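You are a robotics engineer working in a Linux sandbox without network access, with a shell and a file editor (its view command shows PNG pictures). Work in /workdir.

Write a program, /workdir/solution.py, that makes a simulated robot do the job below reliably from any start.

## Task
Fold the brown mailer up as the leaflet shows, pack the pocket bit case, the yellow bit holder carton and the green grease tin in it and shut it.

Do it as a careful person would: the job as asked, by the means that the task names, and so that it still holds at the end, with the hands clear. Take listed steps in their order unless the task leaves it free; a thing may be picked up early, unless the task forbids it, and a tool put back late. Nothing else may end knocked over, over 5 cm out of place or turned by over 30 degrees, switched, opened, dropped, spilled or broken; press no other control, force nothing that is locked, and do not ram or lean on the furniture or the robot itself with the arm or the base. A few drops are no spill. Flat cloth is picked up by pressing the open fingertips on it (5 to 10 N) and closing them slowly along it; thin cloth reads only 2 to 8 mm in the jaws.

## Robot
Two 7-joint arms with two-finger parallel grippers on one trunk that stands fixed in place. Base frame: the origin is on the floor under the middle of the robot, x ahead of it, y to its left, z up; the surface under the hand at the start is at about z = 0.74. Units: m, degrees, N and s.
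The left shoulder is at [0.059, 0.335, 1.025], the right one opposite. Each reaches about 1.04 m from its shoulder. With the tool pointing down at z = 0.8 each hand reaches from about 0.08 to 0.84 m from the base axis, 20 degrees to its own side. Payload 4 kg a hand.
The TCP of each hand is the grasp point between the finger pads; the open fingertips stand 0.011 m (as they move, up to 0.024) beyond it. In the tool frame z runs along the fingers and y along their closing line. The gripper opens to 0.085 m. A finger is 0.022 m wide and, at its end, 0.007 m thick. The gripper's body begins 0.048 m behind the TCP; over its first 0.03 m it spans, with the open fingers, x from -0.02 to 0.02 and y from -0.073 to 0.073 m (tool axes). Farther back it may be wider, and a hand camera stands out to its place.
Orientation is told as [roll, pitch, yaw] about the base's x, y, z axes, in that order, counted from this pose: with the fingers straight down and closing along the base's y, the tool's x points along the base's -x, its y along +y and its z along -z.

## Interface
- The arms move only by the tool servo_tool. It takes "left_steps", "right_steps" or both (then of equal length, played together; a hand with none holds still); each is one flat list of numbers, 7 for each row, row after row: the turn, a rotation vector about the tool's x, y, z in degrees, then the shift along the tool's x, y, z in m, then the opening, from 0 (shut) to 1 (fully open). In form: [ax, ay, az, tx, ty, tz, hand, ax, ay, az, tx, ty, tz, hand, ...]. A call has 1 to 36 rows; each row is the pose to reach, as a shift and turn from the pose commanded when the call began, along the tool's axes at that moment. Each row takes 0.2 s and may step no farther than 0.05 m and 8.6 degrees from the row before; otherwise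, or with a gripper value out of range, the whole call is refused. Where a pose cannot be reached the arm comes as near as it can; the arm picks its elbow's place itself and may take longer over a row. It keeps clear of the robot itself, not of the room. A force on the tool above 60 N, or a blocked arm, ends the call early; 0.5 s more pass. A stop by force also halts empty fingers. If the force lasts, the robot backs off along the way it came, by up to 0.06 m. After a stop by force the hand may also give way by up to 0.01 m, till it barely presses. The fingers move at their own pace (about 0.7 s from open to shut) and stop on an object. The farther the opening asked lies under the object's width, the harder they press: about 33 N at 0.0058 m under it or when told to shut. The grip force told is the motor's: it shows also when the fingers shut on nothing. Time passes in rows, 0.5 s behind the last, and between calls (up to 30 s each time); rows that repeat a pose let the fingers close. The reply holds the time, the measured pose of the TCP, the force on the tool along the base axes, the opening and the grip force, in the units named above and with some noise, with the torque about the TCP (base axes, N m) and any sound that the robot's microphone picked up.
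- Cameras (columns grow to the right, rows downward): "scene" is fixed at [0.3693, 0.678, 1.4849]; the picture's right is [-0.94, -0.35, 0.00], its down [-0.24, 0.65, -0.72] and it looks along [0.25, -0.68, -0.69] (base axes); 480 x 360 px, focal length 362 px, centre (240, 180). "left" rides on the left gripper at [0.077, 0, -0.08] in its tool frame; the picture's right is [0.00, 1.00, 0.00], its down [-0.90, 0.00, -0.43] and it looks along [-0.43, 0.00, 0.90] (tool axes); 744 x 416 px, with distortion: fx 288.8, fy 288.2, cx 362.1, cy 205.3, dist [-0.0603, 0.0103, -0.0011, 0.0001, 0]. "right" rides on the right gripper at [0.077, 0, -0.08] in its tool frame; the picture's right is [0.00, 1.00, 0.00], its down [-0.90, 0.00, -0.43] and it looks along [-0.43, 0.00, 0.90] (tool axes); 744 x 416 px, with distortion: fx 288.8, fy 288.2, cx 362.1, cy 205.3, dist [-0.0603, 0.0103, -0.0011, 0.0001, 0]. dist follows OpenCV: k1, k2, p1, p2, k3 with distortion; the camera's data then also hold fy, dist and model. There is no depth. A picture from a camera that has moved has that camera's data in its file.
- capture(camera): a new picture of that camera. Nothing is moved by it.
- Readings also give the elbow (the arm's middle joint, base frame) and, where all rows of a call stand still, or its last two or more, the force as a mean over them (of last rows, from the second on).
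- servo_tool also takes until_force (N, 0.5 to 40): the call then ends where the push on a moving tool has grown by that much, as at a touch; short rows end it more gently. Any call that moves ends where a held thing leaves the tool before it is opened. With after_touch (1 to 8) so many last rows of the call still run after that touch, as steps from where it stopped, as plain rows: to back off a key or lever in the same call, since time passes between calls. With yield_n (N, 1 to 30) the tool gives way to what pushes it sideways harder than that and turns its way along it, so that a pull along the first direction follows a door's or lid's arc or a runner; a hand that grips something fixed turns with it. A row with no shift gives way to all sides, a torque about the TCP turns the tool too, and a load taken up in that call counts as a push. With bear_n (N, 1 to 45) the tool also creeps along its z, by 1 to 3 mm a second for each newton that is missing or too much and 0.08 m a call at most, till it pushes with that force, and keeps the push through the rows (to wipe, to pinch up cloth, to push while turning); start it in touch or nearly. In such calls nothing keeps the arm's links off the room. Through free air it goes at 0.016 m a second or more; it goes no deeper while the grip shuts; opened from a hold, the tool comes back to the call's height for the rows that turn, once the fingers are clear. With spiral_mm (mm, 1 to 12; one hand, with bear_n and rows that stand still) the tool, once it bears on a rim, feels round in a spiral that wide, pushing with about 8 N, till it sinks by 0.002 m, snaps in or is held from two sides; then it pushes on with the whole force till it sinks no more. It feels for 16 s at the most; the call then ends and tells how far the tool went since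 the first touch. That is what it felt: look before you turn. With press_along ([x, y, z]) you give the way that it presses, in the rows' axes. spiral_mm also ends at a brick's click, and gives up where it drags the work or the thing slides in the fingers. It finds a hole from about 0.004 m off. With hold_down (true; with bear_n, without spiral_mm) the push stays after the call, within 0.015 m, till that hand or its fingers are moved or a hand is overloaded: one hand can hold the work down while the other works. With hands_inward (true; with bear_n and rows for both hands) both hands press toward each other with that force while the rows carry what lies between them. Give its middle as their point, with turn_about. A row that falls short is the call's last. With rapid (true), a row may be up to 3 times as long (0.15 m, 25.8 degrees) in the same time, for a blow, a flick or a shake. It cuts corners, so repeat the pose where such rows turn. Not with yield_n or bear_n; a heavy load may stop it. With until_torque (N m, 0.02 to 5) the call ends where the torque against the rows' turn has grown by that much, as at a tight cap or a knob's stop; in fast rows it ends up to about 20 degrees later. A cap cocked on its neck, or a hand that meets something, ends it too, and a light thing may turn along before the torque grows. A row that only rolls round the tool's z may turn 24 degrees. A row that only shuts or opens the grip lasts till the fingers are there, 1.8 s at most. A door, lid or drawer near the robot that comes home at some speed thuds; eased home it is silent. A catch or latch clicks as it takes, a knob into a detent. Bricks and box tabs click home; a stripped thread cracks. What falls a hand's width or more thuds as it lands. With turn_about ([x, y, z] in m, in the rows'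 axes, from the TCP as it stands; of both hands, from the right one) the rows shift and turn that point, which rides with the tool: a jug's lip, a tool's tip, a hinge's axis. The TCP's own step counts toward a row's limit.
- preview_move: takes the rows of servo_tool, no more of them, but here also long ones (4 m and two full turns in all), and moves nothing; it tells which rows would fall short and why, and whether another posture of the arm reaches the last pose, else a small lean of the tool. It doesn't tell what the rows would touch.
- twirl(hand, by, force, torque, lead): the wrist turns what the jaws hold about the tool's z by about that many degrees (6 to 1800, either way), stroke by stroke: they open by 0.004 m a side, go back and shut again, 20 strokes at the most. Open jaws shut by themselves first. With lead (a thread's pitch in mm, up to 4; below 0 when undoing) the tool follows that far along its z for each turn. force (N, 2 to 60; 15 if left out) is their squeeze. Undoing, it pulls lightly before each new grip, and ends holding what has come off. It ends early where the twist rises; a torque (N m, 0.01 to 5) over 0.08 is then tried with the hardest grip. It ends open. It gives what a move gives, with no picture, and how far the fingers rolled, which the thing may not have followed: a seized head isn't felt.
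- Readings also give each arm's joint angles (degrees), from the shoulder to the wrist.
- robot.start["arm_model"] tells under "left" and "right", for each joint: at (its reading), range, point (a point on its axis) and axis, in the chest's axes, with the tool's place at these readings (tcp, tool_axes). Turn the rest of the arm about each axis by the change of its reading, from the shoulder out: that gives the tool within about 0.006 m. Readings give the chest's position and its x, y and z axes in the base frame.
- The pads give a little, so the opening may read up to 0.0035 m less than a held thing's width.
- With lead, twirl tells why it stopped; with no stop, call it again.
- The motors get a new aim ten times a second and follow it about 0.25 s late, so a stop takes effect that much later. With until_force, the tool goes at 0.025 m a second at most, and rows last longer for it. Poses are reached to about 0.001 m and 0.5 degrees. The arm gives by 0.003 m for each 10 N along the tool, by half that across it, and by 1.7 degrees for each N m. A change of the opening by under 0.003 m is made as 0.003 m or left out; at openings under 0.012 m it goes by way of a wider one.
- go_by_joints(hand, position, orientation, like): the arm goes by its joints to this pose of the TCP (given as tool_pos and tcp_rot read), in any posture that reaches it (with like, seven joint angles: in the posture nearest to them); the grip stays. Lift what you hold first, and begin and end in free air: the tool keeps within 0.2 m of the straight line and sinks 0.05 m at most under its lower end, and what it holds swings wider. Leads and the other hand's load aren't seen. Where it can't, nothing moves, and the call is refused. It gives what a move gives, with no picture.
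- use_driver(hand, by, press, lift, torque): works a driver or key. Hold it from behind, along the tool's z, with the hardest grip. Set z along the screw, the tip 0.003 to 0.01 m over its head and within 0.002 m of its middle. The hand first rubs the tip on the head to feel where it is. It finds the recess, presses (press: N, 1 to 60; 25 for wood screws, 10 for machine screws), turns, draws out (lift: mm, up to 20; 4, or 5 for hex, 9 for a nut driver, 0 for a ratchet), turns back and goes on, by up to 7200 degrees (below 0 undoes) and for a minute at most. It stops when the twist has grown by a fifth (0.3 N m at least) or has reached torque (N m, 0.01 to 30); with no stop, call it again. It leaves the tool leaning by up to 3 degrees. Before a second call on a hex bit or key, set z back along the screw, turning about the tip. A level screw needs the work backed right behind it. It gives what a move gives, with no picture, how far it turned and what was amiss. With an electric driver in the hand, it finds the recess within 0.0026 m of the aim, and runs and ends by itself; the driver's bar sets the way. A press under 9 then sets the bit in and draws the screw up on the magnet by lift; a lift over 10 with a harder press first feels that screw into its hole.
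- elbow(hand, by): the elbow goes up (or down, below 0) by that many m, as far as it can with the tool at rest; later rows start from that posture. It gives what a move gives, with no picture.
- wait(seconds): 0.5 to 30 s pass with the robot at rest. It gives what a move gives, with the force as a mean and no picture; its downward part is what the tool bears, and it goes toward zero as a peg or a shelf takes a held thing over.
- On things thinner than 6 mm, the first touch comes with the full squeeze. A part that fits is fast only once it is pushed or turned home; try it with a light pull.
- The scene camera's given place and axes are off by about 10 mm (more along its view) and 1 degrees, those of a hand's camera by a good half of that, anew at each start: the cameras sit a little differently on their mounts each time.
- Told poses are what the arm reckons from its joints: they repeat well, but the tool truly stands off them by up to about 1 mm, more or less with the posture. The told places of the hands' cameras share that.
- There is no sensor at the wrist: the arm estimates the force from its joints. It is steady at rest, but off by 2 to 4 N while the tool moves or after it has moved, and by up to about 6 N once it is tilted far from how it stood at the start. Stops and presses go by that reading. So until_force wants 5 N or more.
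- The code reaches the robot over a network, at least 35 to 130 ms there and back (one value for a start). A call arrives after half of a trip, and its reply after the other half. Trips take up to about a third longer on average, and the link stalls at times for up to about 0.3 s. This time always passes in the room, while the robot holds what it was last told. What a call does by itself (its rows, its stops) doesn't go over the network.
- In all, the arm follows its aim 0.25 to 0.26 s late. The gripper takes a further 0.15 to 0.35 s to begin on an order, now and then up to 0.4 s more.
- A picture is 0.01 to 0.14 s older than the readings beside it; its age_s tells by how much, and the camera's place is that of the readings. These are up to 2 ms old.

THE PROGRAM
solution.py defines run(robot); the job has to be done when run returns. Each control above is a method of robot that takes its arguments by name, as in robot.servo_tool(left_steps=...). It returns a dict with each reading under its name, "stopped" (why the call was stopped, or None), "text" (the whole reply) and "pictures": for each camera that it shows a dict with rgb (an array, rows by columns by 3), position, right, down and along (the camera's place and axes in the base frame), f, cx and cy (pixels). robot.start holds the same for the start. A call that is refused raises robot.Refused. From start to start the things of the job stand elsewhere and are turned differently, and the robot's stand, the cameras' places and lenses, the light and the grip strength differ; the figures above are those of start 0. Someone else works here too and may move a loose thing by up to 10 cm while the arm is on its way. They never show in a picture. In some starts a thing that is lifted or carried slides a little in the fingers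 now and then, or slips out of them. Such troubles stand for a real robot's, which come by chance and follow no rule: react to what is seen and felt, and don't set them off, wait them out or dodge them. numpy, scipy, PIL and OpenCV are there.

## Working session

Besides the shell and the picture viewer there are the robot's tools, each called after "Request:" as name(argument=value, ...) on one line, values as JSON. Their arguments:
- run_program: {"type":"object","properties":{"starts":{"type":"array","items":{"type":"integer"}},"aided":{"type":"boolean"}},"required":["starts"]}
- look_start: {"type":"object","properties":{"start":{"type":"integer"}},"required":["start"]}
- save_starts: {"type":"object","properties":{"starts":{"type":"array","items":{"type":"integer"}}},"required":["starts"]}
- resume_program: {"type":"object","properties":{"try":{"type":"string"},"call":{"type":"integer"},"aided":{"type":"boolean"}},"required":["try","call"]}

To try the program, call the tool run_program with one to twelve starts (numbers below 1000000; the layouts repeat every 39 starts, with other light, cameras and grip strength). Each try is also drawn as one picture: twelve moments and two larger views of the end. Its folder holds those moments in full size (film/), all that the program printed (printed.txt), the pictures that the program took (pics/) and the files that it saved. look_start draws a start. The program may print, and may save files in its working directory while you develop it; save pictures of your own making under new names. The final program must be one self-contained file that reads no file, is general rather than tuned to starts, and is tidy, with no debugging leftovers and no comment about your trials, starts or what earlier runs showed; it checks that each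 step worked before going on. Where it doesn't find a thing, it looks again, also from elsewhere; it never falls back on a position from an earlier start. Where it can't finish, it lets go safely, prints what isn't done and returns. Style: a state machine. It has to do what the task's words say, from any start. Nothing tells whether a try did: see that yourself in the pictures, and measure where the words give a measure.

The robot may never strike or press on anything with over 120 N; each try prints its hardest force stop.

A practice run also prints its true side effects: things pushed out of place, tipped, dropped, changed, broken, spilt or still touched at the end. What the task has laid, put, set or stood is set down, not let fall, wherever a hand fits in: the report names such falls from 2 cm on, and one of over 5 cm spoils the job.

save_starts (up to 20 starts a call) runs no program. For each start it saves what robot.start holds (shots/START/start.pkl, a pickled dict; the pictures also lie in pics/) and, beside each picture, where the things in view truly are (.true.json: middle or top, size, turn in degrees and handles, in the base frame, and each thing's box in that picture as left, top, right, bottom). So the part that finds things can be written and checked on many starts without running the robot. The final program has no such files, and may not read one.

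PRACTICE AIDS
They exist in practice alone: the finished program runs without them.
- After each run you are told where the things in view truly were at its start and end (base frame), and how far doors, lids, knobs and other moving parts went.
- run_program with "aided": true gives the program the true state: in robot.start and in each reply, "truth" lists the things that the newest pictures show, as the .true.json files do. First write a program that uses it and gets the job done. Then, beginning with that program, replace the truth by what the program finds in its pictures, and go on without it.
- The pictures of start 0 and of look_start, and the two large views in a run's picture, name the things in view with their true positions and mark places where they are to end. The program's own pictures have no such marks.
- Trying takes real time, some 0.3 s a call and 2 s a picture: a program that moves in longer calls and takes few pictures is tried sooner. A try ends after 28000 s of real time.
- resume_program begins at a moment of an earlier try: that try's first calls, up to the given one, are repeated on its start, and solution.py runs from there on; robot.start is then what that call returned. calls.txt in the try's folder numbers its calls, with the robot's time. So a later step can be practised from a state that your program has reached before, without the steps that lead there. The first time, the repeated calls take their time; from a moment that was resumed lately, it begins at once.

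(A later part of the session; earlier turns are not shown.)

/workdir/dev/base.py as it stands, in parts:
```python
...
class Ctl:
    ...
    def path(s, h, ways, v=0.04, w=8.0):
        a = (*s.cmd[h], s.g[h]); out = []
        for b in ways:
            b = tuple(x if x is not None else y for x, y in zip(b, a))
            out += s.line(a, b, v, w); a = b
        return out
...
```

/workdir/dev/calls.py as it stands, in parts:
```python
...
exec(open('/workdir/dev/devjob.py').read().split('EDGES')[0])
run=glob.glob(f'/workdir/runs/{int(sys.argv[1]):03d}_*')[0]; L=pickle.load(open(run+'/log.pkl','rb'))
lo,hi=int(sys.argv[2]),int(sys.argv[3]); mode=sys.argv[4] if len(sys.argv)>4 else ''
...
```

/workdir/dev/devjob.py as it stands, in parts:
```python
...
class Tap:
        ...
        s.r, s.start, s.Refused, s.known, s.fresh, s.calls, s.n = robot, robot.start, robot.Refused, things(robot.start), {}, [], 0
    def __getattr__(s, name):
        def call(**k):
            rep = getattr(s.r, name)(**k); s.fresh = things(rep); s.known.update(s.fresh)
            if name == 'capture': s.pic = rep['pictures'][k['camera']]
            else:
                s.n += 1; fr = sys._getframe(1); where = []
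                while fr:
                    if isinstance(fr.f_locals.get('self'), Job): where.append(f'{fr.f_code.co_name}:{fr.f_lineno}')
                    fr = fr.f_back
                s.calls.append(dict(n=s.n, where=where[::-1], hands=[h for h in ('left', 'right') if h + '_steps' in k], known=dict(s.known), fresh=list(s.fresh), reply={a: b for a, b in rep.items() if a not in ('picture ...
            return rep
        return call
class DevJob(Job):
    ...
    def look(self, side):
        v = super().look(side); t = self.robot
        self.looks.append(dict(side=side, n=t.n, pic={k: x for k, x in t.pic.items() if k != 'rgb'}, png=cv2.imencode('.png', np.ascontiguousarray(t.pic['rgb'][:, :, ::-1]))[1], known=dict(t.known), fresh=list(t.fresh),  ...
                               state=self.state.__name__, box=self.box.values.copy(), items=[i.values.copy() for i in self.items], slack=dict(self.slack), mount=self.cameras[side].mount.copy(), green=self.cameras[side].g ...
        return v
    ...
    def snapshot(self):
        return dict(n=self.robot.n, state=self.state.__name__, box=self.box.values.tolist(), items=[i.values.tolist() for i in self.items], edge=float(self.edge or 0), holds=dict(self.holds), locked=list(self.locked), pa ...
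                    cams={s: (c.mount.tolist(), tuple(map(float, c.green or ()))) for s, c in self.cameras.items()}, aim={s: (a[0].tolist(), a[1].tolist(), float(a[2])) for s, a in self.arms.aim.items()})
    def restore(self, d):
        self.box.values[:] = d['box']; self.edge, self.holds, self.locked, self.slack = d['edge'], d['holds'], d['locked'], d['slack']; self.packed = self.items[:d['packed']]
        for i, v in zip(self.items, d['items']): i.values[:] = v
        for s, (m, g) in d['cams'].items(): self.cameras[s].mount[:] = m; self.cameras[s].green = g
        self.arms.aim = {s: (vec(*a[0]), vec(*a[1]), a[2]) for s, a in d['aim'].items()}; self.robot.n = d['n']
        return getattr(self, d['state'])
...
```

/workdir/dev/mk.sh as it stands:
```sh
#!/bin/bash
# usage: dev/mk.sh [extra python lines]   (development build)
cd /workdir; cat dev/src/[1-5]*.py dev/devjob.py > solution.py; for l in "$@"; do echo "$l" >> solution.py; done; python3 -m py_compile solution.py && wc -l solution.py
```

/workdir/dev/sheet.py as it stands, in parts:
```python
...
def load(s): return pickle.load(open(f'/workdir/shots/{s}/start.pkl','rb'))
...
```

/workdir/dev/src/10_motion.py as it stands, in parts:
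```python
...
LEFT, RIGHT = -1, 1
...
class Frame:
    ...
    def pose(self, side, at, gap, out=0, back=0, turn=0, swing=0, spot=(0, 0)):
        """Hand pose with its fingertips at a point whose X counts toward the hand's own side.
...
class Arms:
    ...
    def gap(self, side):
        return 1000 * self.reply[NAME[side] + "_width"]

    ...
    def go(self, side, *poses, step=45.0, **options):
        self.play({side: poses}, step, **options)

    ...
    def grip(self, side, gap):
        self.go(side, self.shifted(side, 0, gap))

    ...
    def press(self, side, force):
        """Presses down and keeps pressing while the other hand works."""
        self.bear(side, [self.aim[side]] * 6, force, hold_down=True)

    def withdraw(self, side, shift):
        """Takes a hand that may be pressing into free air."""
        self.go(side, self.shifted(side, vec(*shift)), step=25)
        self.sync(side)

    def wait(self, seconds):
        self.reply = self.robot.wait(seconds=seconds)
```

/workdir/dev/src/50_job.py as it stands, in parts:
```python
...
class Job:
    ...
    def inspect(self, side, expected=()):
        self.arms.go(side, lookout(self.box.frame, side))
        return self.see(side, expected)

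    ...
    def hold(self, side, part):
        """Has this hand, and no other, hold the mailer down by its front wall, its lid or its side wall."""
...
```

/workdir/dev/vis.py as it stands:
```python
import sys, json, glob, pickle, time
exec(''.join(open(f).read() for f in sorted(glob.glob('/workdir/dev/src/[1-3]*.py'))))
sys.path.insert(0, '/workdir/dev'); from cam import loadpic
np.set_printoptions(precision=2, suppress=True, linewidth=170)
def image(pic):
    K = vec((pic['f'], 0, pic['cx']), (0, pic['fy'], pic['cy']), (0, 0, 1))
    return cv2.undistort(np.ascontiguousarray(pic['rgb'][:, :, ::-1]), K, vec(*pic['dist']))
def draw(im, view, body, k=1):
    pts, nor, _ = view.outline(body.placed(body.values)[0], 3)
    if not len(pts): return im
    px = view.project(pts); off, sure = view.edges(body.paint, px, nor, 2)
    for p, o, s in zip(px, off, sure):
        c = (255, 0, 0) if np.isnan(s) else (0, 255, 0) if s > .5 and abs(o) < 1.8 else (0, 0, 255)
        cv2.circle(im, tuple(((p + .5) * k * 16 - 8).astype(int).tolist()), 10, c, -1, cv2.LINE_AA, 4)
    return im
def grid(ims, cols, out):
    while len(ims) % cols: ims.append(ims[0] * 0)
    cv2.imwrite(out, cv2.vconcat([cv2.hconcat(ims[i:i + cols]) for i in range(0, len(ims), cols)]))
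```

Request:
run_program(starts=[3], aided=true)

```text
start 3: the program ran to its end; ended at 389 s after 197 calls; force stops 0; side effects: mailer lid is still touched; mailer left dust is still touched; picture: runs/037_start3/film.png
truly, at the start (base frame, m): brown mailer middle [0.6, 0.086, 0.741], turned -82.0 degrees; pocket bit case middle [0.603, 0.362, 0.748], turned -171.0 degrees; brown mailer inside top [0.604, 0.087, 0.743], turned -82.0 degrees; yellow bit holder carton middle [0.787, -0.091, 0.748], turned 10.0 degrees; green grease tin middle [0.511, -0.199, 0.748], turned -178.0 degrees; brown mailer right inner wall middle [0.625, -0.104, 0.741], turned to -0.0 degrees (shut 90.0, open 0.0); brown mailer right front ear middle [0.537, -0.041, 0.741], turned to -0.0 degrees (shut 90.0, open 0.0); brown mailer left inner wall middle [0.574, 0.276, 0.741], turned to -0.0 degrees (shut 90.0, open 0.0); brown mailer right wall top middle [0.621, -0.072, 0.741], turned to -0.0 degrees (shut 90.0, open 0.0); brown mailer left wall top middle [0.578, 0.244, 0.741], turned to -0.0 degrees (shut 90.0, open 0.0); brown mailer right outer wall middle [0.617, -0.04, 0.741], turned to -0.0 degrees (shut 90.0, open 0.0); brown mailer left outer wall middle [0.583, 0.212, 0.741], turned to -0.0 degrees (shut 90.0, open 0.0); brown mailer left front ear middle [0.506, 0.192, 0.741], turned to -0.0 degrees (shut 90.0, open 0.0); brown mailer left back ear middle [0.662, 0.213, 0.741], turned to 0.0 degrees (shut 90.0, open 0.0); brown mailer right back ear middle [0.694, -0.02, 0.741], turned to 0.0 degrees (shut 90.0, open 0.0); brown mailer front wall middle [0.52, 0.075, 0.741], turned to 0.0 degrees (shut 90.0, open 0.0)
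truly, at the end (base frame, m): brown mailer middle [0.544, -0.011, 0.742], turned -91.0 degrees; pocket bit case middle [0.603, 0.362, 0.748], turned -171.0 degrees; brown mailer inside top [0.548, -0.012, 0.743], turned -91.0 degrees; yellow bit holder carton middle [0.735, -0.223, 0.748], turned 11.0 degrees; green grease tin middle [0.613, -0.268, 0.748], turned -178.0 degrees; brown mailer left lid wing middle [0.596, 0.096, 0.85], turned to -0.2 degrees (shut 90.0, open 0.0); brown mailer left back ear middle [0.575, 0.086, 0.769], turned to 81.6 degrees (shut 90.0, open 0.0); brown mailer lid middle [0.594, -0.012, 0.849], turned to 1.4 degrees (shut 90.0, open 0.0); brown mailer tuck flap middle [0.592, -0.012, 0.925], turned to 1.3 degrees (shut 90.0, open 0.0); brown mailer left front ear middle [0.515, 0.086, 0.77], turned to 83.6 degrees (shut 90.0, open 0.0); brown mailer left outer wall middle [0.546, 0.116, 0.742], turned to 0.1 degrees (shut 90.0, open 0.0); brown mailer back wall middle [0.595, -0.012, 0.771], turned to 89.9 degrees (shut 90.0, open 0.0); brown mailer left wall top middle [0.547, 0.148, 0.742], turned to 0.1 degrees (shut 90.0, open 0.0); brown mailer left inner wall middle [0.547, 0.177, 0.754], turned to 27.0 degrees (shut 90.0, open 0.0); brown mailer front wall middle [0.491, -0.011, 0.77], turned to 88.0 degrees (shut 90.0, open 0.0); brown mailer right lid wing middle [0.592, -0.12, 0.85], turned to 0.0 degrees (shut 90.0, open 0.0)
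truly, parts that move: brown mailer right inner wall turns from 90 (shut) to 0 (open) degrees: -0 at the start, -0 to 131.9 on the way, 77.3 at the end; brown mailer right front ear turns from 90 (shut) to 0 (open) degrees: -0 at the start, -60.5 to 151.2 on the way, 84.5 at the end; brown mailer left inner wall turns from 90 (shut) to 0 (open) degrees: -0 at the start, -0 to 60.7 on the way, 27 at the end; brown mailer right wall top turns from 90 (shut) to 0 (open) degrees: -0 at the start, -0.7 to 52.4 on the way, 24.4 at the end; brown mailer left wall top turns from 90 (shut) to 0 (open) degrees: -0 at the start, -0 to 14 on the way, 0.1 at the end; brown mailer right outer wall turns from 90 (shut) to 0 (open) degrees: -0 at the start, -0 to 90.5 on the way, 39.8 at the end; brown mailer left outer wall turns from 90 (shut) to 0 (open) degrees: -0 at the start, -0 to 0.1 on the way, 0.1 at the end; brown mailer left front ear turns from 90 (shut) to 0 (open) degrees: -0 at the start, -60.5 to 149.9 on the way, 83.6 at the end
FAIL lock_side_walls n 158 Trouble('the right side wall has not locked') ['lock_side_walls:949', 'require:580']
cpu 5
```

```bash
cd /workdir && tail -n +14 $(ls -d runs/* | tail -1)/log.txt
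```

```text
== lift_back_wall n 38 t 94.8 edge 450.0
#16 n40 lift_back_wall l  at 600 86 -82 err -0.7 -1.1 -0.3 |
#17 n45 lift_back_wall l  at 490 -10 -89 err -1.7 0.2 0.0 |
#18 n59 lift_back_wall r  at 528 -10 -90 err -1.7 -2.2 0.2 | B39+0
== crease_back_wall n 59 t 137.5 edge 450.0
#19 n68 crease_back_wall r  at 527 -11 -91 err -1.0 -1.7 0.1 | B78-0
== fold_front_wall n 68 t 169.0 edge 450.0
#20 n78 fold_front_wall r  at 538 -8 -91 err -0.6 -1.8 0.1 | F92+0 lfe-31+0 rfe-31+1
== fold_ears n 78 t 208.8 edge 450.0
#21 n79 fold_ears r  at 538 -8 -91 err -0.4 -2.1 0.1 |
#22 n83 fold_ears l  at 539 -8 -91 err -1.1 -1.0 0.0 |
#23 n89 fold_ears l  at 539 -8 -91 err -0.6 -0.3 -0.0 | lbe82-2
#24 n90 fold_ears l  at 539 -8 -91 err -0.6 -0.6 -0.0 |
#25 n96 fold_ears l  at 540 -8 -91 err -1.0 -1.0 -0.4 | lfe84-4
#26 n100 fold_ears l  at 540 -8 -91 err -0.8 -0.6 -0.4 |
#27 n104 fold_ears r  at 541 -8 -91 err -0.3 -2.0 0.1 |
#28 n110 fold_ears r  at 541 -8 -91 err -0.0 -1.9 0.1 | rbe81-1
#29 n111 fold_ears r  at 541 -8 -91 err 0.1 -2.1 0.1 |
#30 n117 fold_ears r  at 542 -8 -91 err -0.4 -1.9 0.4 | rfe85-5
== lift_flaps n 117 t 301.1 edge 450.0
#31 n118 lift_flaps r  at 542 -8 -91 err -0.1 -2.1 0.4 |
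#32 n123 lift_flaps r  at 543 -7 -91 err -1.1 -1.7 0.2 | ri24-0
#33 n127 lift_flaps r  at 543 -7 -91 err -0.8 -1.9 0.3 |
#34 n131 lift_flaps l  at 544 -7 -91 err -0.4 -0.5 -0.1 |
#35 n136 lift_flaps l  at 545 -8 -91 err -0.9 -0.9 -0.2 | li27-1
== lock_side_walls n 136 t 341.5 edge 450.0
#36 n137 lock_side_walls l  at 545 -8 -91 err -0.7 -0.8 -0.2 |
#37 n145 lock_side_walls r  at 545 -9 -91 err -0.4 -1.6 -0.3 |
#38 n158 lock_side_walls r  at 544 -11 -91 err -0.6 -1.5 0.1 | rfe84+5 rbe85+4 ro40-3 rt24+68 ri77+10
```

```bash
cd /workdir && python3 dev/calls.py 37 123 158; cat runs/032_start22/printed.txt | cut -c1-200 | head -20; cat runs/030_start22/printed.txt | cut -c1-220 | tail -9
```

```text
123 t315 inspect:615 r[217 -42 184] g40.2 F[1 2 -1] m 543 -7 -91 t0 
124 t316 release:660 l[-34 -55 15] g40.2 F[2 -2 -3] m 543 -7 -91 t0 
125 t319 release:661 l[-97 -56 105] g40.2 F[-1 -2 -1] m 543 -7 -91 t0 
126 t320 release:662 l[-214 -49 185] g40.2 F[2 -2 -2] m 543 -7 -91 t0 
127 t322 inspect:615 r[215 -42 185] g40.2 F[2 2 -1] m 543 -7 -91 t0 
128 t324 hold:651 r[34 -51 21] g40.2 F[0 1 -2] m 543 -7 -91 t0 
129 t326 hold:652 r[34 -52 20] g3.1 F[0 1 -1] m 544 -7 -91 t0 
130 t328 hold:654 r[34 -52 20] g2.7 F[1 0 11] m 544 -7 -91 t0 
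131 t329 inspect:615 l[-214 -50 185] g40.2 F[1 -3 -3] m 544 -7 -91 t0 
132 t332 lift_flaps:908 l[-186 -24 18] g85.0 F[2 -2 -1] m 544 -7 -91 t0 
133 t336 lift_flaps:909 l[-169 -23 49] g85.0 F[-7 -2 2] m 544 -9 -91 t0 lt14 li18
134 t338 lift_flaps:910 l[-149 -23 75] g85.0 F[-2 -1 2] m 544 -9 -91 t0 lt9 li61
135 t339 lift_flaps:911 l[-201 -25 102] g85.0 F[0 -1 -1] m 545 -9 -91 t0 lt0 li27
136 t342 inspect:615 l[-216 -49 186] g40.6 F[2 -2 -1] m 545 -8 -91 t0 
137 t342 inspect:615 l[-215 -49 186] g40.6 F[1 -3 0] m 545 -8 -91 t0 
138 t346 hold:645 l[-76 82 103] g70.6 F[1 -3 1] m 545 -8 -91 t0 
139 t348 hold:646 l[-76 82 102] g2.7 F[-2 -2 1] m 545 -8 -91 t0 
140 t350 hold:647 l[-76 49 107] g3.1 F[-3 1 2] m 545 -8 -91 t0 B91
141 t352 hold:654 l[-76 49 107] g3.1 F[-3 0 8] m 545 -8 -91 t0 
142 t353 release:660 r[34 -54 16] g40.2 F[1 2 -1] m 545 -9 -91 t0 
143 t355 release:661 r[96 -56 106] g40.2 F[1 0 0] m 545 -9 -91 t0 
144 t357 release:662 r[214 -40 185] g40.2 F[0 1 1] m 545 -9 -91 t0 
145 t359 inspect:615 r[215 -40 185] g40.2 F[0 1 1] m 545 -9 -91 t0 
146 t362 lock_side_walls:930 r[205 -13 8] g0.0 F[1 0 0] m 545 -9 -91 t0 ro3 ri26
147 t365 lock_side_walls:931 r[113 -14 69] g21.8 F[2 1 2] m 545 -9 -91 t0 rfe88 rbe88 ro74 rt11 ri49
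148 t369 lock_side_walls:932 r[90 -14 43] g22.2 F[1 -1 2] m 545 -9 -91 t0 ro89 rt15 ri126
149 t372 lock_side_walls:933 m 545 -9 -91 t0 
150 t375 lock_side_walls:935 r[90 -13 22] g19.9 F[-2 0 2] m 544 -10 -91 t0 rfe90 rbe90 rt29 ri132
151 t378 lock_side_walls:936 r[95 -13 21] g10.5 F[3 -1 0] m 544 -11 -91 t0 rt52 ri124
152 t379 lock_side_walls:940 r[93 -13 22] g30.4 F[-1 -1 0] m 544 -11 -91 t0 rt39 ri120
153 t382 lock_side_walls:941 r[92 -13 64] g0.0 F[0 0 0] m 544 -12 -91 t0 rfe85 rbe85 ro38 rt32 ri91
154 t383 lock_side_walls:942 r[92 -13 64] g0.0 F[0 0 -1] m 544 -12 -91 t0 rt30 !stopped in row 1 (right hand): the held thing left the tool; the commanded pose is now the measured one
155 t385 lock_side_walls:942 r[91 -13 60] g0.0 F[3 -5 17] m 544 -12 -91 t0 rfe88 ri96
156 t386 lock_side_walls:943 r[93 -12 80] g0.0 F[1 -2 -1] m 544 -12 -91 t0 rfe85 ro40 rt24 ri78
157 t387 lock_side_walls:944 r[125 -44 121] g0.0 F[1 0 -1] m 544 -12 -91 t0 
158 t389 inspect:615 r[213 -41 186] g41.0 F[1 -1 -1] m 544 -11 -91 t0 
[0] roll t=240 r tip [ 90 -13 44] g22 F[2 2 3] m=[-1 -0 1] 0 0 | F=88 B~89 LID=2 lfe~85 lbe=76 rfe=89 rbe=89 ro=88 rt=92 ri=48
[1] roll t=245 r tip [ 89 -14 23] g22 F[-1 1 5] m=[-1 -0 1] 0 0 | F=88 B=89 LID=2 lfe~85 lbe=76 rfe=89 rbe=89 ro=89 rt=98 ri=62
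[2] pinch t=248 r tip [ 95 -13 23] g9 F[-0 1 6] m=[-1 -0 1] 0 0 | F=88 B~89 LID=2 lfe~85 lbe=76 rfe=90 rbe=90 ro=90 rt=71 ri=109
[3] pinch t=248 r tip [ 95 -13 23] g9 F[-0 1 6] m=[-1 -0 1] 0 0 | F=88 B~89 LID=2 lfe~85 lbe=76 rfe=90 rbe=90 ro=90 rt=71 ri=109
[4] over t=253 r tip [ 95 -13 64] g0 F[2 0 2] m=[0 0 2] 0 0 | F=88 B~89 LID=2 lfe~85 lbe=76 rfe=89 rbe=90 ro=90 rt=78 ri=101
   SOUND ['heard: click']
[5] pressed t=254 r tip [ 93 -13 60] g0 F[ 3 -4 18] m=[0 0 1] 0 0 | F=88 B~89 LID=2 lfe~85 lbe=76 rfe=90 rbe=90 ro=90 rt=92 ri=88
[6] side held t=261 r tip [95 -5 30] g10 F[ 4 -3 9] m=[-1 -0 1] 0 0 | F=89 B~89 LID=2 lfe~85 lbe=76 rfe=90 rbe=90 ro=90 rt=92 ri=88
[7] roll t=276 l tip [-89 -15 39] g22 F[0 0 2] m=[1 1 1] 0 0 | F~89 B~90 lfe=89 lbe=89 rfe=90 rbe=90 lo=89 lt=82 li=67 ro=90 rt=93 ri=88
[8] roll t=280 l tip [-88 -15 19] g22 F[ 2 -0 6] m=[1 1 1] 0 0 | F~89 B~90 lfe=89 lbe=89 rfe=90 rbe=90 lo=89 lt=94 li=68 ro=90 rt=93 ri=88
[9] pinch t=284 l tip [-95 -15 19] g9 F[ 0 -0 8] m=[1 1 1] 0 0 | F~89 B~90 lfe=90 lbe=90 rfe=90 rbe=90 lo=90 lt=70 li=110 ro=90 rt=93 ri=88
[10] pinch t=284 l tip [-95 -15 19] g9 F[ 0 -0 8] m=[1 1 1] 0 0 | F~89 B~90 lfe=90 lbe=90 rfe=90 rbe=90 lo=90 lt=70 li=110 ro=90 rt=93 ri=88
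   SOUND ['heard: click']
[11] over t=289 l tip [-95 -15 61] g0 F[-1 -3 5] m=[-1 -0 1] 0 0 | F~89 B~90 lfe=90 lbe=90 rfe=90 rbe=89 lo=90 lt=82 li=98 ro=90 rt=93 ri=87
[12] pressed t=291 l tip [-94 -15 60] g0 F[-2 -6 18] m=[-1 -0 1] 0 0 | F~89 B~90 lfe=90 lbe=90 rfe=90 rbe=89 lo=90 lt=93 li=86 ro=90 rt=93 ri=87
[13] side held t=299 l tip [-95 -4 30] g10 F[-2 -4 10] m=[1 0 1] 0 0 | F~89 B~90 lfe=90 lbe=90 rfe=89 rbe=89 lo=90 lt=94 li=87 ro=90 rt=94 ri=87
[14] tuck held t=309 r tip [ 53 53 187] g3 F[ 4 1 -1] m=[1 0 2] 0 0 | F=89 B=89 lfe=89 lbe=89 rfe~89 rbe~89 lo=90 lt=94 li=87 ro~90 rt~93 ri~87
   ENDED ['right'] stopped in row 20 (right hand): the arm was blocked (upper arm on something outside); the commanded pose is now the measured one
[15] fail t=314 r tip [ 56 31 153] g3 F[-2 0 -1] m=[ 7 -2 4] 0 1 | F=89 B~89 LID=-2 T=113 lfe=89 lbe=89 rfe~89 rbe~89 lo=90 lt=94 li=86 ro~90 rt=93 ri~87
[24] upright t=236 r tip [112 -14 69] g22 F[ 7 -1 4] m=[-1 -0 1] 0 0 | F~89 B~89 LID=3 lfe=85 lbe=76 rfe=88 rbe=88 li~27 ro=74 rt=11 ri=47
[25] roll t=237 r tip [ 99 -14 70] g22 F[4 2 1] m=[-1 -0 1] 0 0 | F~89 B~89 LID=3 lfe=85 lbe=76 rfe=89 rbe=89 li~27 ro=85 rt=9 ri=43
[26] roll t=239 r tip [ 93 -14 65] g22 F[5 2 6] m=[-1 -0 1] 0 0 | F~89 B~89 LID=2 lfe=85 lbe=76 rfe=90 rbe=90 li~27 ro=90 rt=18 ri=51
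[27] roll t=240 r tip [ 88 -14 59] g22 F[3 2 4] m=[-1 -0 1] 0 0 | F=88 B~89 LID=2 lfe~85 lbe=76 rfe=90 rbe=90 li~27 ro=90 rt=47 ri=52
[28] roll t=242 r tip [ 89 -14 51] g22 F[0 1 4] m=[-1 -0 1] 0 0 | F=88 B~89 LID=2 lfe~85 lbe=76 rfe=89 rbe=89 li~27 ro=90 rt=74 ri=51
[29] roll t=244 r tip [ 90 -13 42] g20 F[1 3 3] m=[-1 -0 1] 0 0 | F=88 B~89 LID=2 lfe~85 lbe=76 rfe=89 rbe=89 li~27 ro=89 rt=95 ri=52
[30] roll t=246 r tip [ 90 -14 28] g20 F[-1 1 4] m=[-1 -0 1] 0 0 | F=88 B=89 LID=2 lfe~85 lbe=76 rfe=89 rbe=89 li~27 ro=89 rt=94 ri=68
[31] pinch t=247 r tip [ 93 -14 28] g17 F[-1 1 7] m=[1 0 1] 0 0 | F=88 B=89 LID=2 lfe~85 lbe=76 rfe=89 rbe=89 li~27 ro=89 rt=84 ri=83
[32] rolled t=250 r tip [ 94 -14 97] g30 F[ 0 1 -0] m=[0 0 2] 0 0 | F~88 B~89 LID=2 lfe=85 lbe=76 rfe=89 rbe=90 li~27 ro=90 rt=78 ri=101
```

```bash
cd /workdir
python3 - <<'E'
s=open('dev/devjob.py').read()
s=s.replace("green=self.cameras[side].green))","green=self.cameras[side].green, snap=snap))")
s=s.replace("        v = super().look(side); t = self.robot\n","        snap = self.snapshot(); v = super().look(side); t = self.robot\n")
s=s.replace("return dict(n=self.robot.n, state","return dict(n=self.robot.n, total=self.robot.total, state")
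s=s.replace("self.robot.n = d['n']","self.robot.n = d['n']; self.robot.total = d['total']")
s=s.replace("rep = getattr(s.r, name)(**k);","rep = getattr(s.r, name)(**k); s.total += 1;")
s=s.replace("    def __getattr__(s, name):","    total = 0\n    def __getattr__(s, name):")
open('dev/devjob.py','w').write(s)
E
cat > dev/res.py <<'E'
import sys,pickle,glob,subprocess,os
run=glob.glob(f'/workdir/runs/{int(sys.argv[1]):03d}_*')[0]; L=pickle.load(open(run+'/log.pkl','rb')); w=sys.argv[2]
d=L['looks'][int(w)]['snap'] if w.isdigit() else [s for s in L['snaps'] if s['state']==w][0]
d.setdefault('total',d['n']+sum(l['n']<=d['n'] for l in L['looks']))
subprocess.run(['/workdir/dev/mk.sh','RESUME = '+repr(d),*sys.argv[3:]]); print(os.path.basename(run),'call',d['total'],d['state'],d['holds'])
E
cat > dev/x4.py <<'E'
def experiment(self):
    arms, side = self.arms, RIGHT
    self.hold(-side, "lid"); box = self.inspect(side)
    def finger(x, z, gap=22, out=46): return box.pose(side, (x + DX, -14, z + DZ * (z > 10)), gap, out=out, spot=(0, -gap / 2))
    def astride(z, gap): return box.pose(side, (94.9 + DX, -14, z), gap)
    arms.go(side, box.pose(side, (290, -14, 90), 0, out=30), finger(240, 30, 0), finger(235, 8, 0), finger(205, 8, 0))
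    for p in PATH1: arms.go(side, finger(*p), step=10)
    for p in PATH2: arms.go(side, finger(*p), step=3)
    arms.wait(2)
    arms.go(side, finger(80, 21, 21, 0), step=4)
    arms.go(side, *[finger(100.5 - gap, 21, gap, 0) for gap in (19, 17, 15, 13)], *[astride(21, 0)] * 6)
    for _ in range(6):
        if arms.gap(side) > 10.5: arms.wait(0.5)
    arms.grip(side, 30)
    arms.go(side, astride(75, 30), *[astride(75, 0)] * 4, astride(64, 0))
    arms.press(side, 18); arms.withdraw(side, (0, 0, 30))
DevJob.lock_side_walls = experiment
PATH1 = [(190, 20, 0, 56), (172, 32, 0, 62), (152, 47, 0, 62), (130, 61, 10, 55), (108, 68, 22, 46)]
PATH2 = [(99, 71, 24, 46), (92.6, 71.6, 24, 42), (84.4, 67.4, 24, 30), (79.3, 59.4, 24, 16), (78.4, 50.1, 23, 4), (80, 41, 21, 0)]
E
python3 dev/res.py 37 lock_side_walls "$(cat dev/x4.py)" "DX, DZ = 0, 0"
```

```text
1155 solution.py
037_start3 call 172 lock_side_walls {1: 'front'}
```

Request:
resume_program(try="037_start3", call=172, aided=true)

```text
start 3: the program ran to its end; ended at 415 s after 39 calls; force stops 0; side effects: mailer lid is still touched; mailer left dust is still touched; picture: runs/038_start3/film.png
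truly, at the start (base frame, m): brown mailer middle [0.6, 0.086, 0.741], turned -82.0 degrees; pocket bit case middle [0.603, 0.362, 0.748], turned -171.0 degrees; brown mailer inside top [0.604, 0.087, 0.743], turned -82.0 degrees; yellow bit holder carton middle [0.787, -0.091, 0.748], turned 10.0 degrees; green grease tin middle [0.511, -0.199, 0.748], turned -178.0 degrees; brown mailer right inner wall middle [0.625, -0.104, 0.741], turned to -0.0 degrees (shut 90.0, open 0.0); brown mailer right front ear middle [0.537, -0.041, 0.741], turned to -0.0 degrees (shut 90.0, open 0.0); brown mailer left inner wall middle [0.574, 0.276, 0.741], turned to -0.0 degrees (shut 90.0, open 0.0); brown mailer right wall top middle [0.621, -0.072, 0.741], turned to -0.0 degrees (shut 90.0, open 0.0); brown mailer left wall top middle [0.578, 0.244, 0.741], turned to -0.0 degrees (shut 90.0, open 0.0); brown mailer right outer wall middle [0.617, -0.04, 0.741], turned to -0.0 degrees (shut 90.0, open 0.0); brown mailer left outer wall middle [0.583, 0.212, 0.741], turned to -0.0 degrees (shut 90.0, open 0.0); brown mailer left front ear middle [0.506, 0.192, 0.741], turned to -0.0 degrees (shut 90.0, open 0.0); brown mailer left back ear middle [0.662, 0.213, 0.741], turned to 0.0 degrees (shut 90.0, open 0.0); brown mailer right back ear middle [0.694, -0.02, 0.741], turned to 0.0 degrees (shut 90.0, open 0.0); brown mailer front wall middle [0.52, 0.075, 0.741], turned to 0.0 degrees (shut 90.0, open 0.0)
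truly, at the end (base frame, m): brown mailer middle [0.545, -0.01, 0.742], turned -91.0 degrees; pocket bit case middle [0.603, 0.362, 0.748], turned -171.0 degrees; brown mailer inside top [0.549, -0.01, 0.743], turned -91.0 degrees; yellow bit holder carton middle [0.735, -0.223, 0.748], turned 11.0 degrees; green grease tin middle [0.613, -0.268, 0.748], turned -178.0 degrees; brown mailer left lid wing middle [0.597, 0.097, 0.85], turned to 0.1 degrees (shut 90.0, open 0.0); brown mailer right inner wall middle [0.543, -0.116, 0.802], turned to 55.1 degrees (shut 90.0, open 0.0); brown mailer right lid wing middle [0.593, -0.119, 0.85], turned to 0.0 degrees (shut 90.0, open 0.0); brown mailer right wall top middle [0.542, -0.144, 0.79], turned to 56.1 degrees (shut 90.0, open 0.0); brown mailer right front ear middle [0.513, -0.106, 0.77], turned to 84.7 degrees (shut 90.0, open 0.0); brown mailer right outer wall middle [0.542, -0.127, 0.764], turned to 50.9 degrees (shut 90.0, open 0.0); brown mailer right back ear middle [0.572, -0.107, 0.769], turned to 86.3 degrees (shut 90.0, open 0.0); brown mailer left back ear middle [0.576, 0.088, 0.769], turned to 81.6 degrees (shut 90.0, open 0.0); brown mailer lid middle [0.595, -0.011, 0.849], turned to 1.4 degrees (shut 90.0, open 0.0); brown mailer tuck flap middle [0.593, -0.011, 0.925], turned to 1.3 degrees (shut 90.0, open 0.0); brown mailer left front ear middle [0.517, 0.088, 0.77], turned to 83.6 degrees (shut 90.0, open 0.0)
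truly, parts that move: brown mailer right inner wall turns from 90 (shut) to 0 (open) degrees: -0 at the start, -0 to 104.3 on the way, 55.1 at the end; brown mailer right front ear turns from 90 (shut) to 0 (open) degrees: -0 at the start, -60.5 to 151.2 on the way, 84.7 at the end; brown mailer left inner wall turns from 90 (shut) to 0 (open) degrees: -0 at the start, -0 to 60.7 on the way, 27 at the end; brown mailer right wall top turns from 90 (shut) to 0 (open) degrees: -0 at the start, -0.7 to 98 on the way, 56.1 at the end; brown mailer left wall top turns from 90 (shut) to 0 (open) degrees: -0 at the start, -0 to 14 on the way, 0.1 at the end; brown mailer right outer wall turns from 90 (shut) to 0 (open) degrees: -0 at the start, -0 to 90.5 on the way, 50.9 at the end; brown mailer left outer wall turns from 90 (shut) to 0 (open) degrees: -0 at the start, -0 to 0.1 on the way, 0 at the end; brown mailer left front ear turns from 90 (shut) to 0 (open) degrees: -0 at the start, -60.5 to 149.9 on the way, 83.6 at the end
DONE
cpu 0
```

```bash
cd /workdir && python3 dev/calls.py 38 145 190
```

```text
145 t357 inspect:615 r[216 -41 184] g40.2 F[0 1 0] m 545 -8 -91 t0 
146 t360 experiment:1141 r[204 -14 7] g0.0 F[1 1 0] m 545 -8 -91 t0 ro3 rt2 ri26
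147 t361 experiment:1142 r[189 -14 19] g0.0 F[1 2 0] m 545 -9 -91 t0 ro8 rt4 ri32
148 t362 experiment:1142 r[173 -14 32] g0.0 F[3 3 -1] m 545 -8 -91 t0 ro14 rt10 ri45
149 t364 experiment:1142 r[153 -14 47] g0.0 F[3 1 1] m 545 -8 -91 t0 L2 ro26 rt15 ri64
150 t365 experiment:1142 r[136 -14 59] g10.9 F[7 1 6] m 545 -8 -91 t0 rbe85 ro45 ri69
151 t367 experiment:1142 r[116 -13 62] g21.1 F[3 1 4] m 545 -8 -91 t0 rfe87 rbe87 ro65 rt13 ri75
152 t368 experiment:1143 r[108 -13 64] g24.6 F[2 1 4] m 545 -8 -91 t0 ro73 rt11 ri71
153 t369 experiment:1143 r[101 -13 66] g24.2 F[1 2 4] m 545 -8 -91 t0 ro79 ri69
154 t371 experiment:1143 r[94 -13 64] g24.2 F[-1 3 5] m 545 -8 -91 t0 rfe89 rbe89 ro86 ri75
155 t373 experiment:1143 r[89 -13 58] g26.1 F[1 1 6] m 545 -8 -91 t0 ro90 ri94
156 t374 experiment:1143 r[90 -13 55] g26.5 F[5 -2 11] m 545 -8 -91 t0 rt19 ri104
157 t376 experiment:1143 r[91 -13 46] g25.0 F[4 0 11] m 545 -8 -91 t0 rt92 ri55
158 t378 experiment:1144 m 545 -8 -91 t0 rt95
159 t380 experiment:1145 r[89 -13 39] g30.4 F[0 -1 2] m 545 -8 -91 t0 ro88 rt86 ri63 !stopped in row 3 (right hand): the held thing left the tool; the commanded pose is now the measured one
160 t382 experiment:1145 r[88 -13 29] g34.7 F[1 0 1] m 545 -8 -91 t0 rt91 ri66 !stopped in row 5 (right hand): the held thing left the tool; the commanded pose is now the measured one
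161 t383 experiment:1145 r[88 -13 28] g35.1 F[-1 0 10] m 545 -8 -91 t0 rt98 ri60
162 t395 experiment:1146 r[87 -13 27] g35.1 F[-5 0 8] m 545 -10 -91 t0 ri62
163 t396 experiment:1148 m 545 -10 -91 t0 
164 t397 experiment:1148 m 545 -10 -91 t0 
165 t399 experiment:1148 m 545 -10 -91 t0 
166 t400 experiment:1148 m 545 -10 -91 t0 
167 t401 experiment:1148 m 545 -10 -91 t0 
168 t402 experiment:1148 m 545 -10 -91 t0 
169 t408 experiment:1149 r[87 -13 28] g34.7 F[0 0 0] m 545 -10 -91 t0 rt88 ri69
170 t410 experiment:1150 r[93 -13 70] g35.1 F[0 0 -2] m 545 -10 -91 t0 rfe85 rbe86 ro52 rt58 ri55 !stopped in row 2 (right hand): the held thing left the tool; the commanded pose is now the measured one
171 t412 experiment:1150 r[93 -14 64] g0.0 F[1 0 -1] m 545 -10 -91 t0 
172 t414 experiment:1151 r[92 -14 60] g0.0 F[3 -5 19] m 545 -10 -91 t0 rfe89 rt56 ri64
173 t415 experiment:1151 r[93 -14 79] g0.0 F[2 -1 0] m 545 -10 -91 t0 rfe85 ri55
```

```bash
cd /workdir; ls dev dev/src runs | head -100
```

```text
dev:
base.py
calls.py
cam.py
colstat.py
devjob.py
kin.py
layouts.json
layouts.py
mk.sh
mont.py
old
res.py
sheet.py
src
t1.py
vis.py
x1.py
x2.py
x3.py
x4.py
xa.py
xa_033.py

dev/src:
10_motion.py
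20_shapes.py
30_vision.py
40_poses.py
50_job.py

runs:
003_start0
004_start0
005_start22
006_start1
007_start22
008_start31
009_start22
010_start22
011_start22
012_start22
013_start22
014_start22
015_start22
016_start22
017_start22
018_start22
019_start22
020_start0
020_start22
020_start25
021_start22
021_start25
022_start22
023_start22
024_start22
025_start22
026_start22
027_start22
028_start22
029_start22
030_start22
031_start22
032_start22
033_start22
034_start22
035_start3
036_start3
037_start3
038_start3
```

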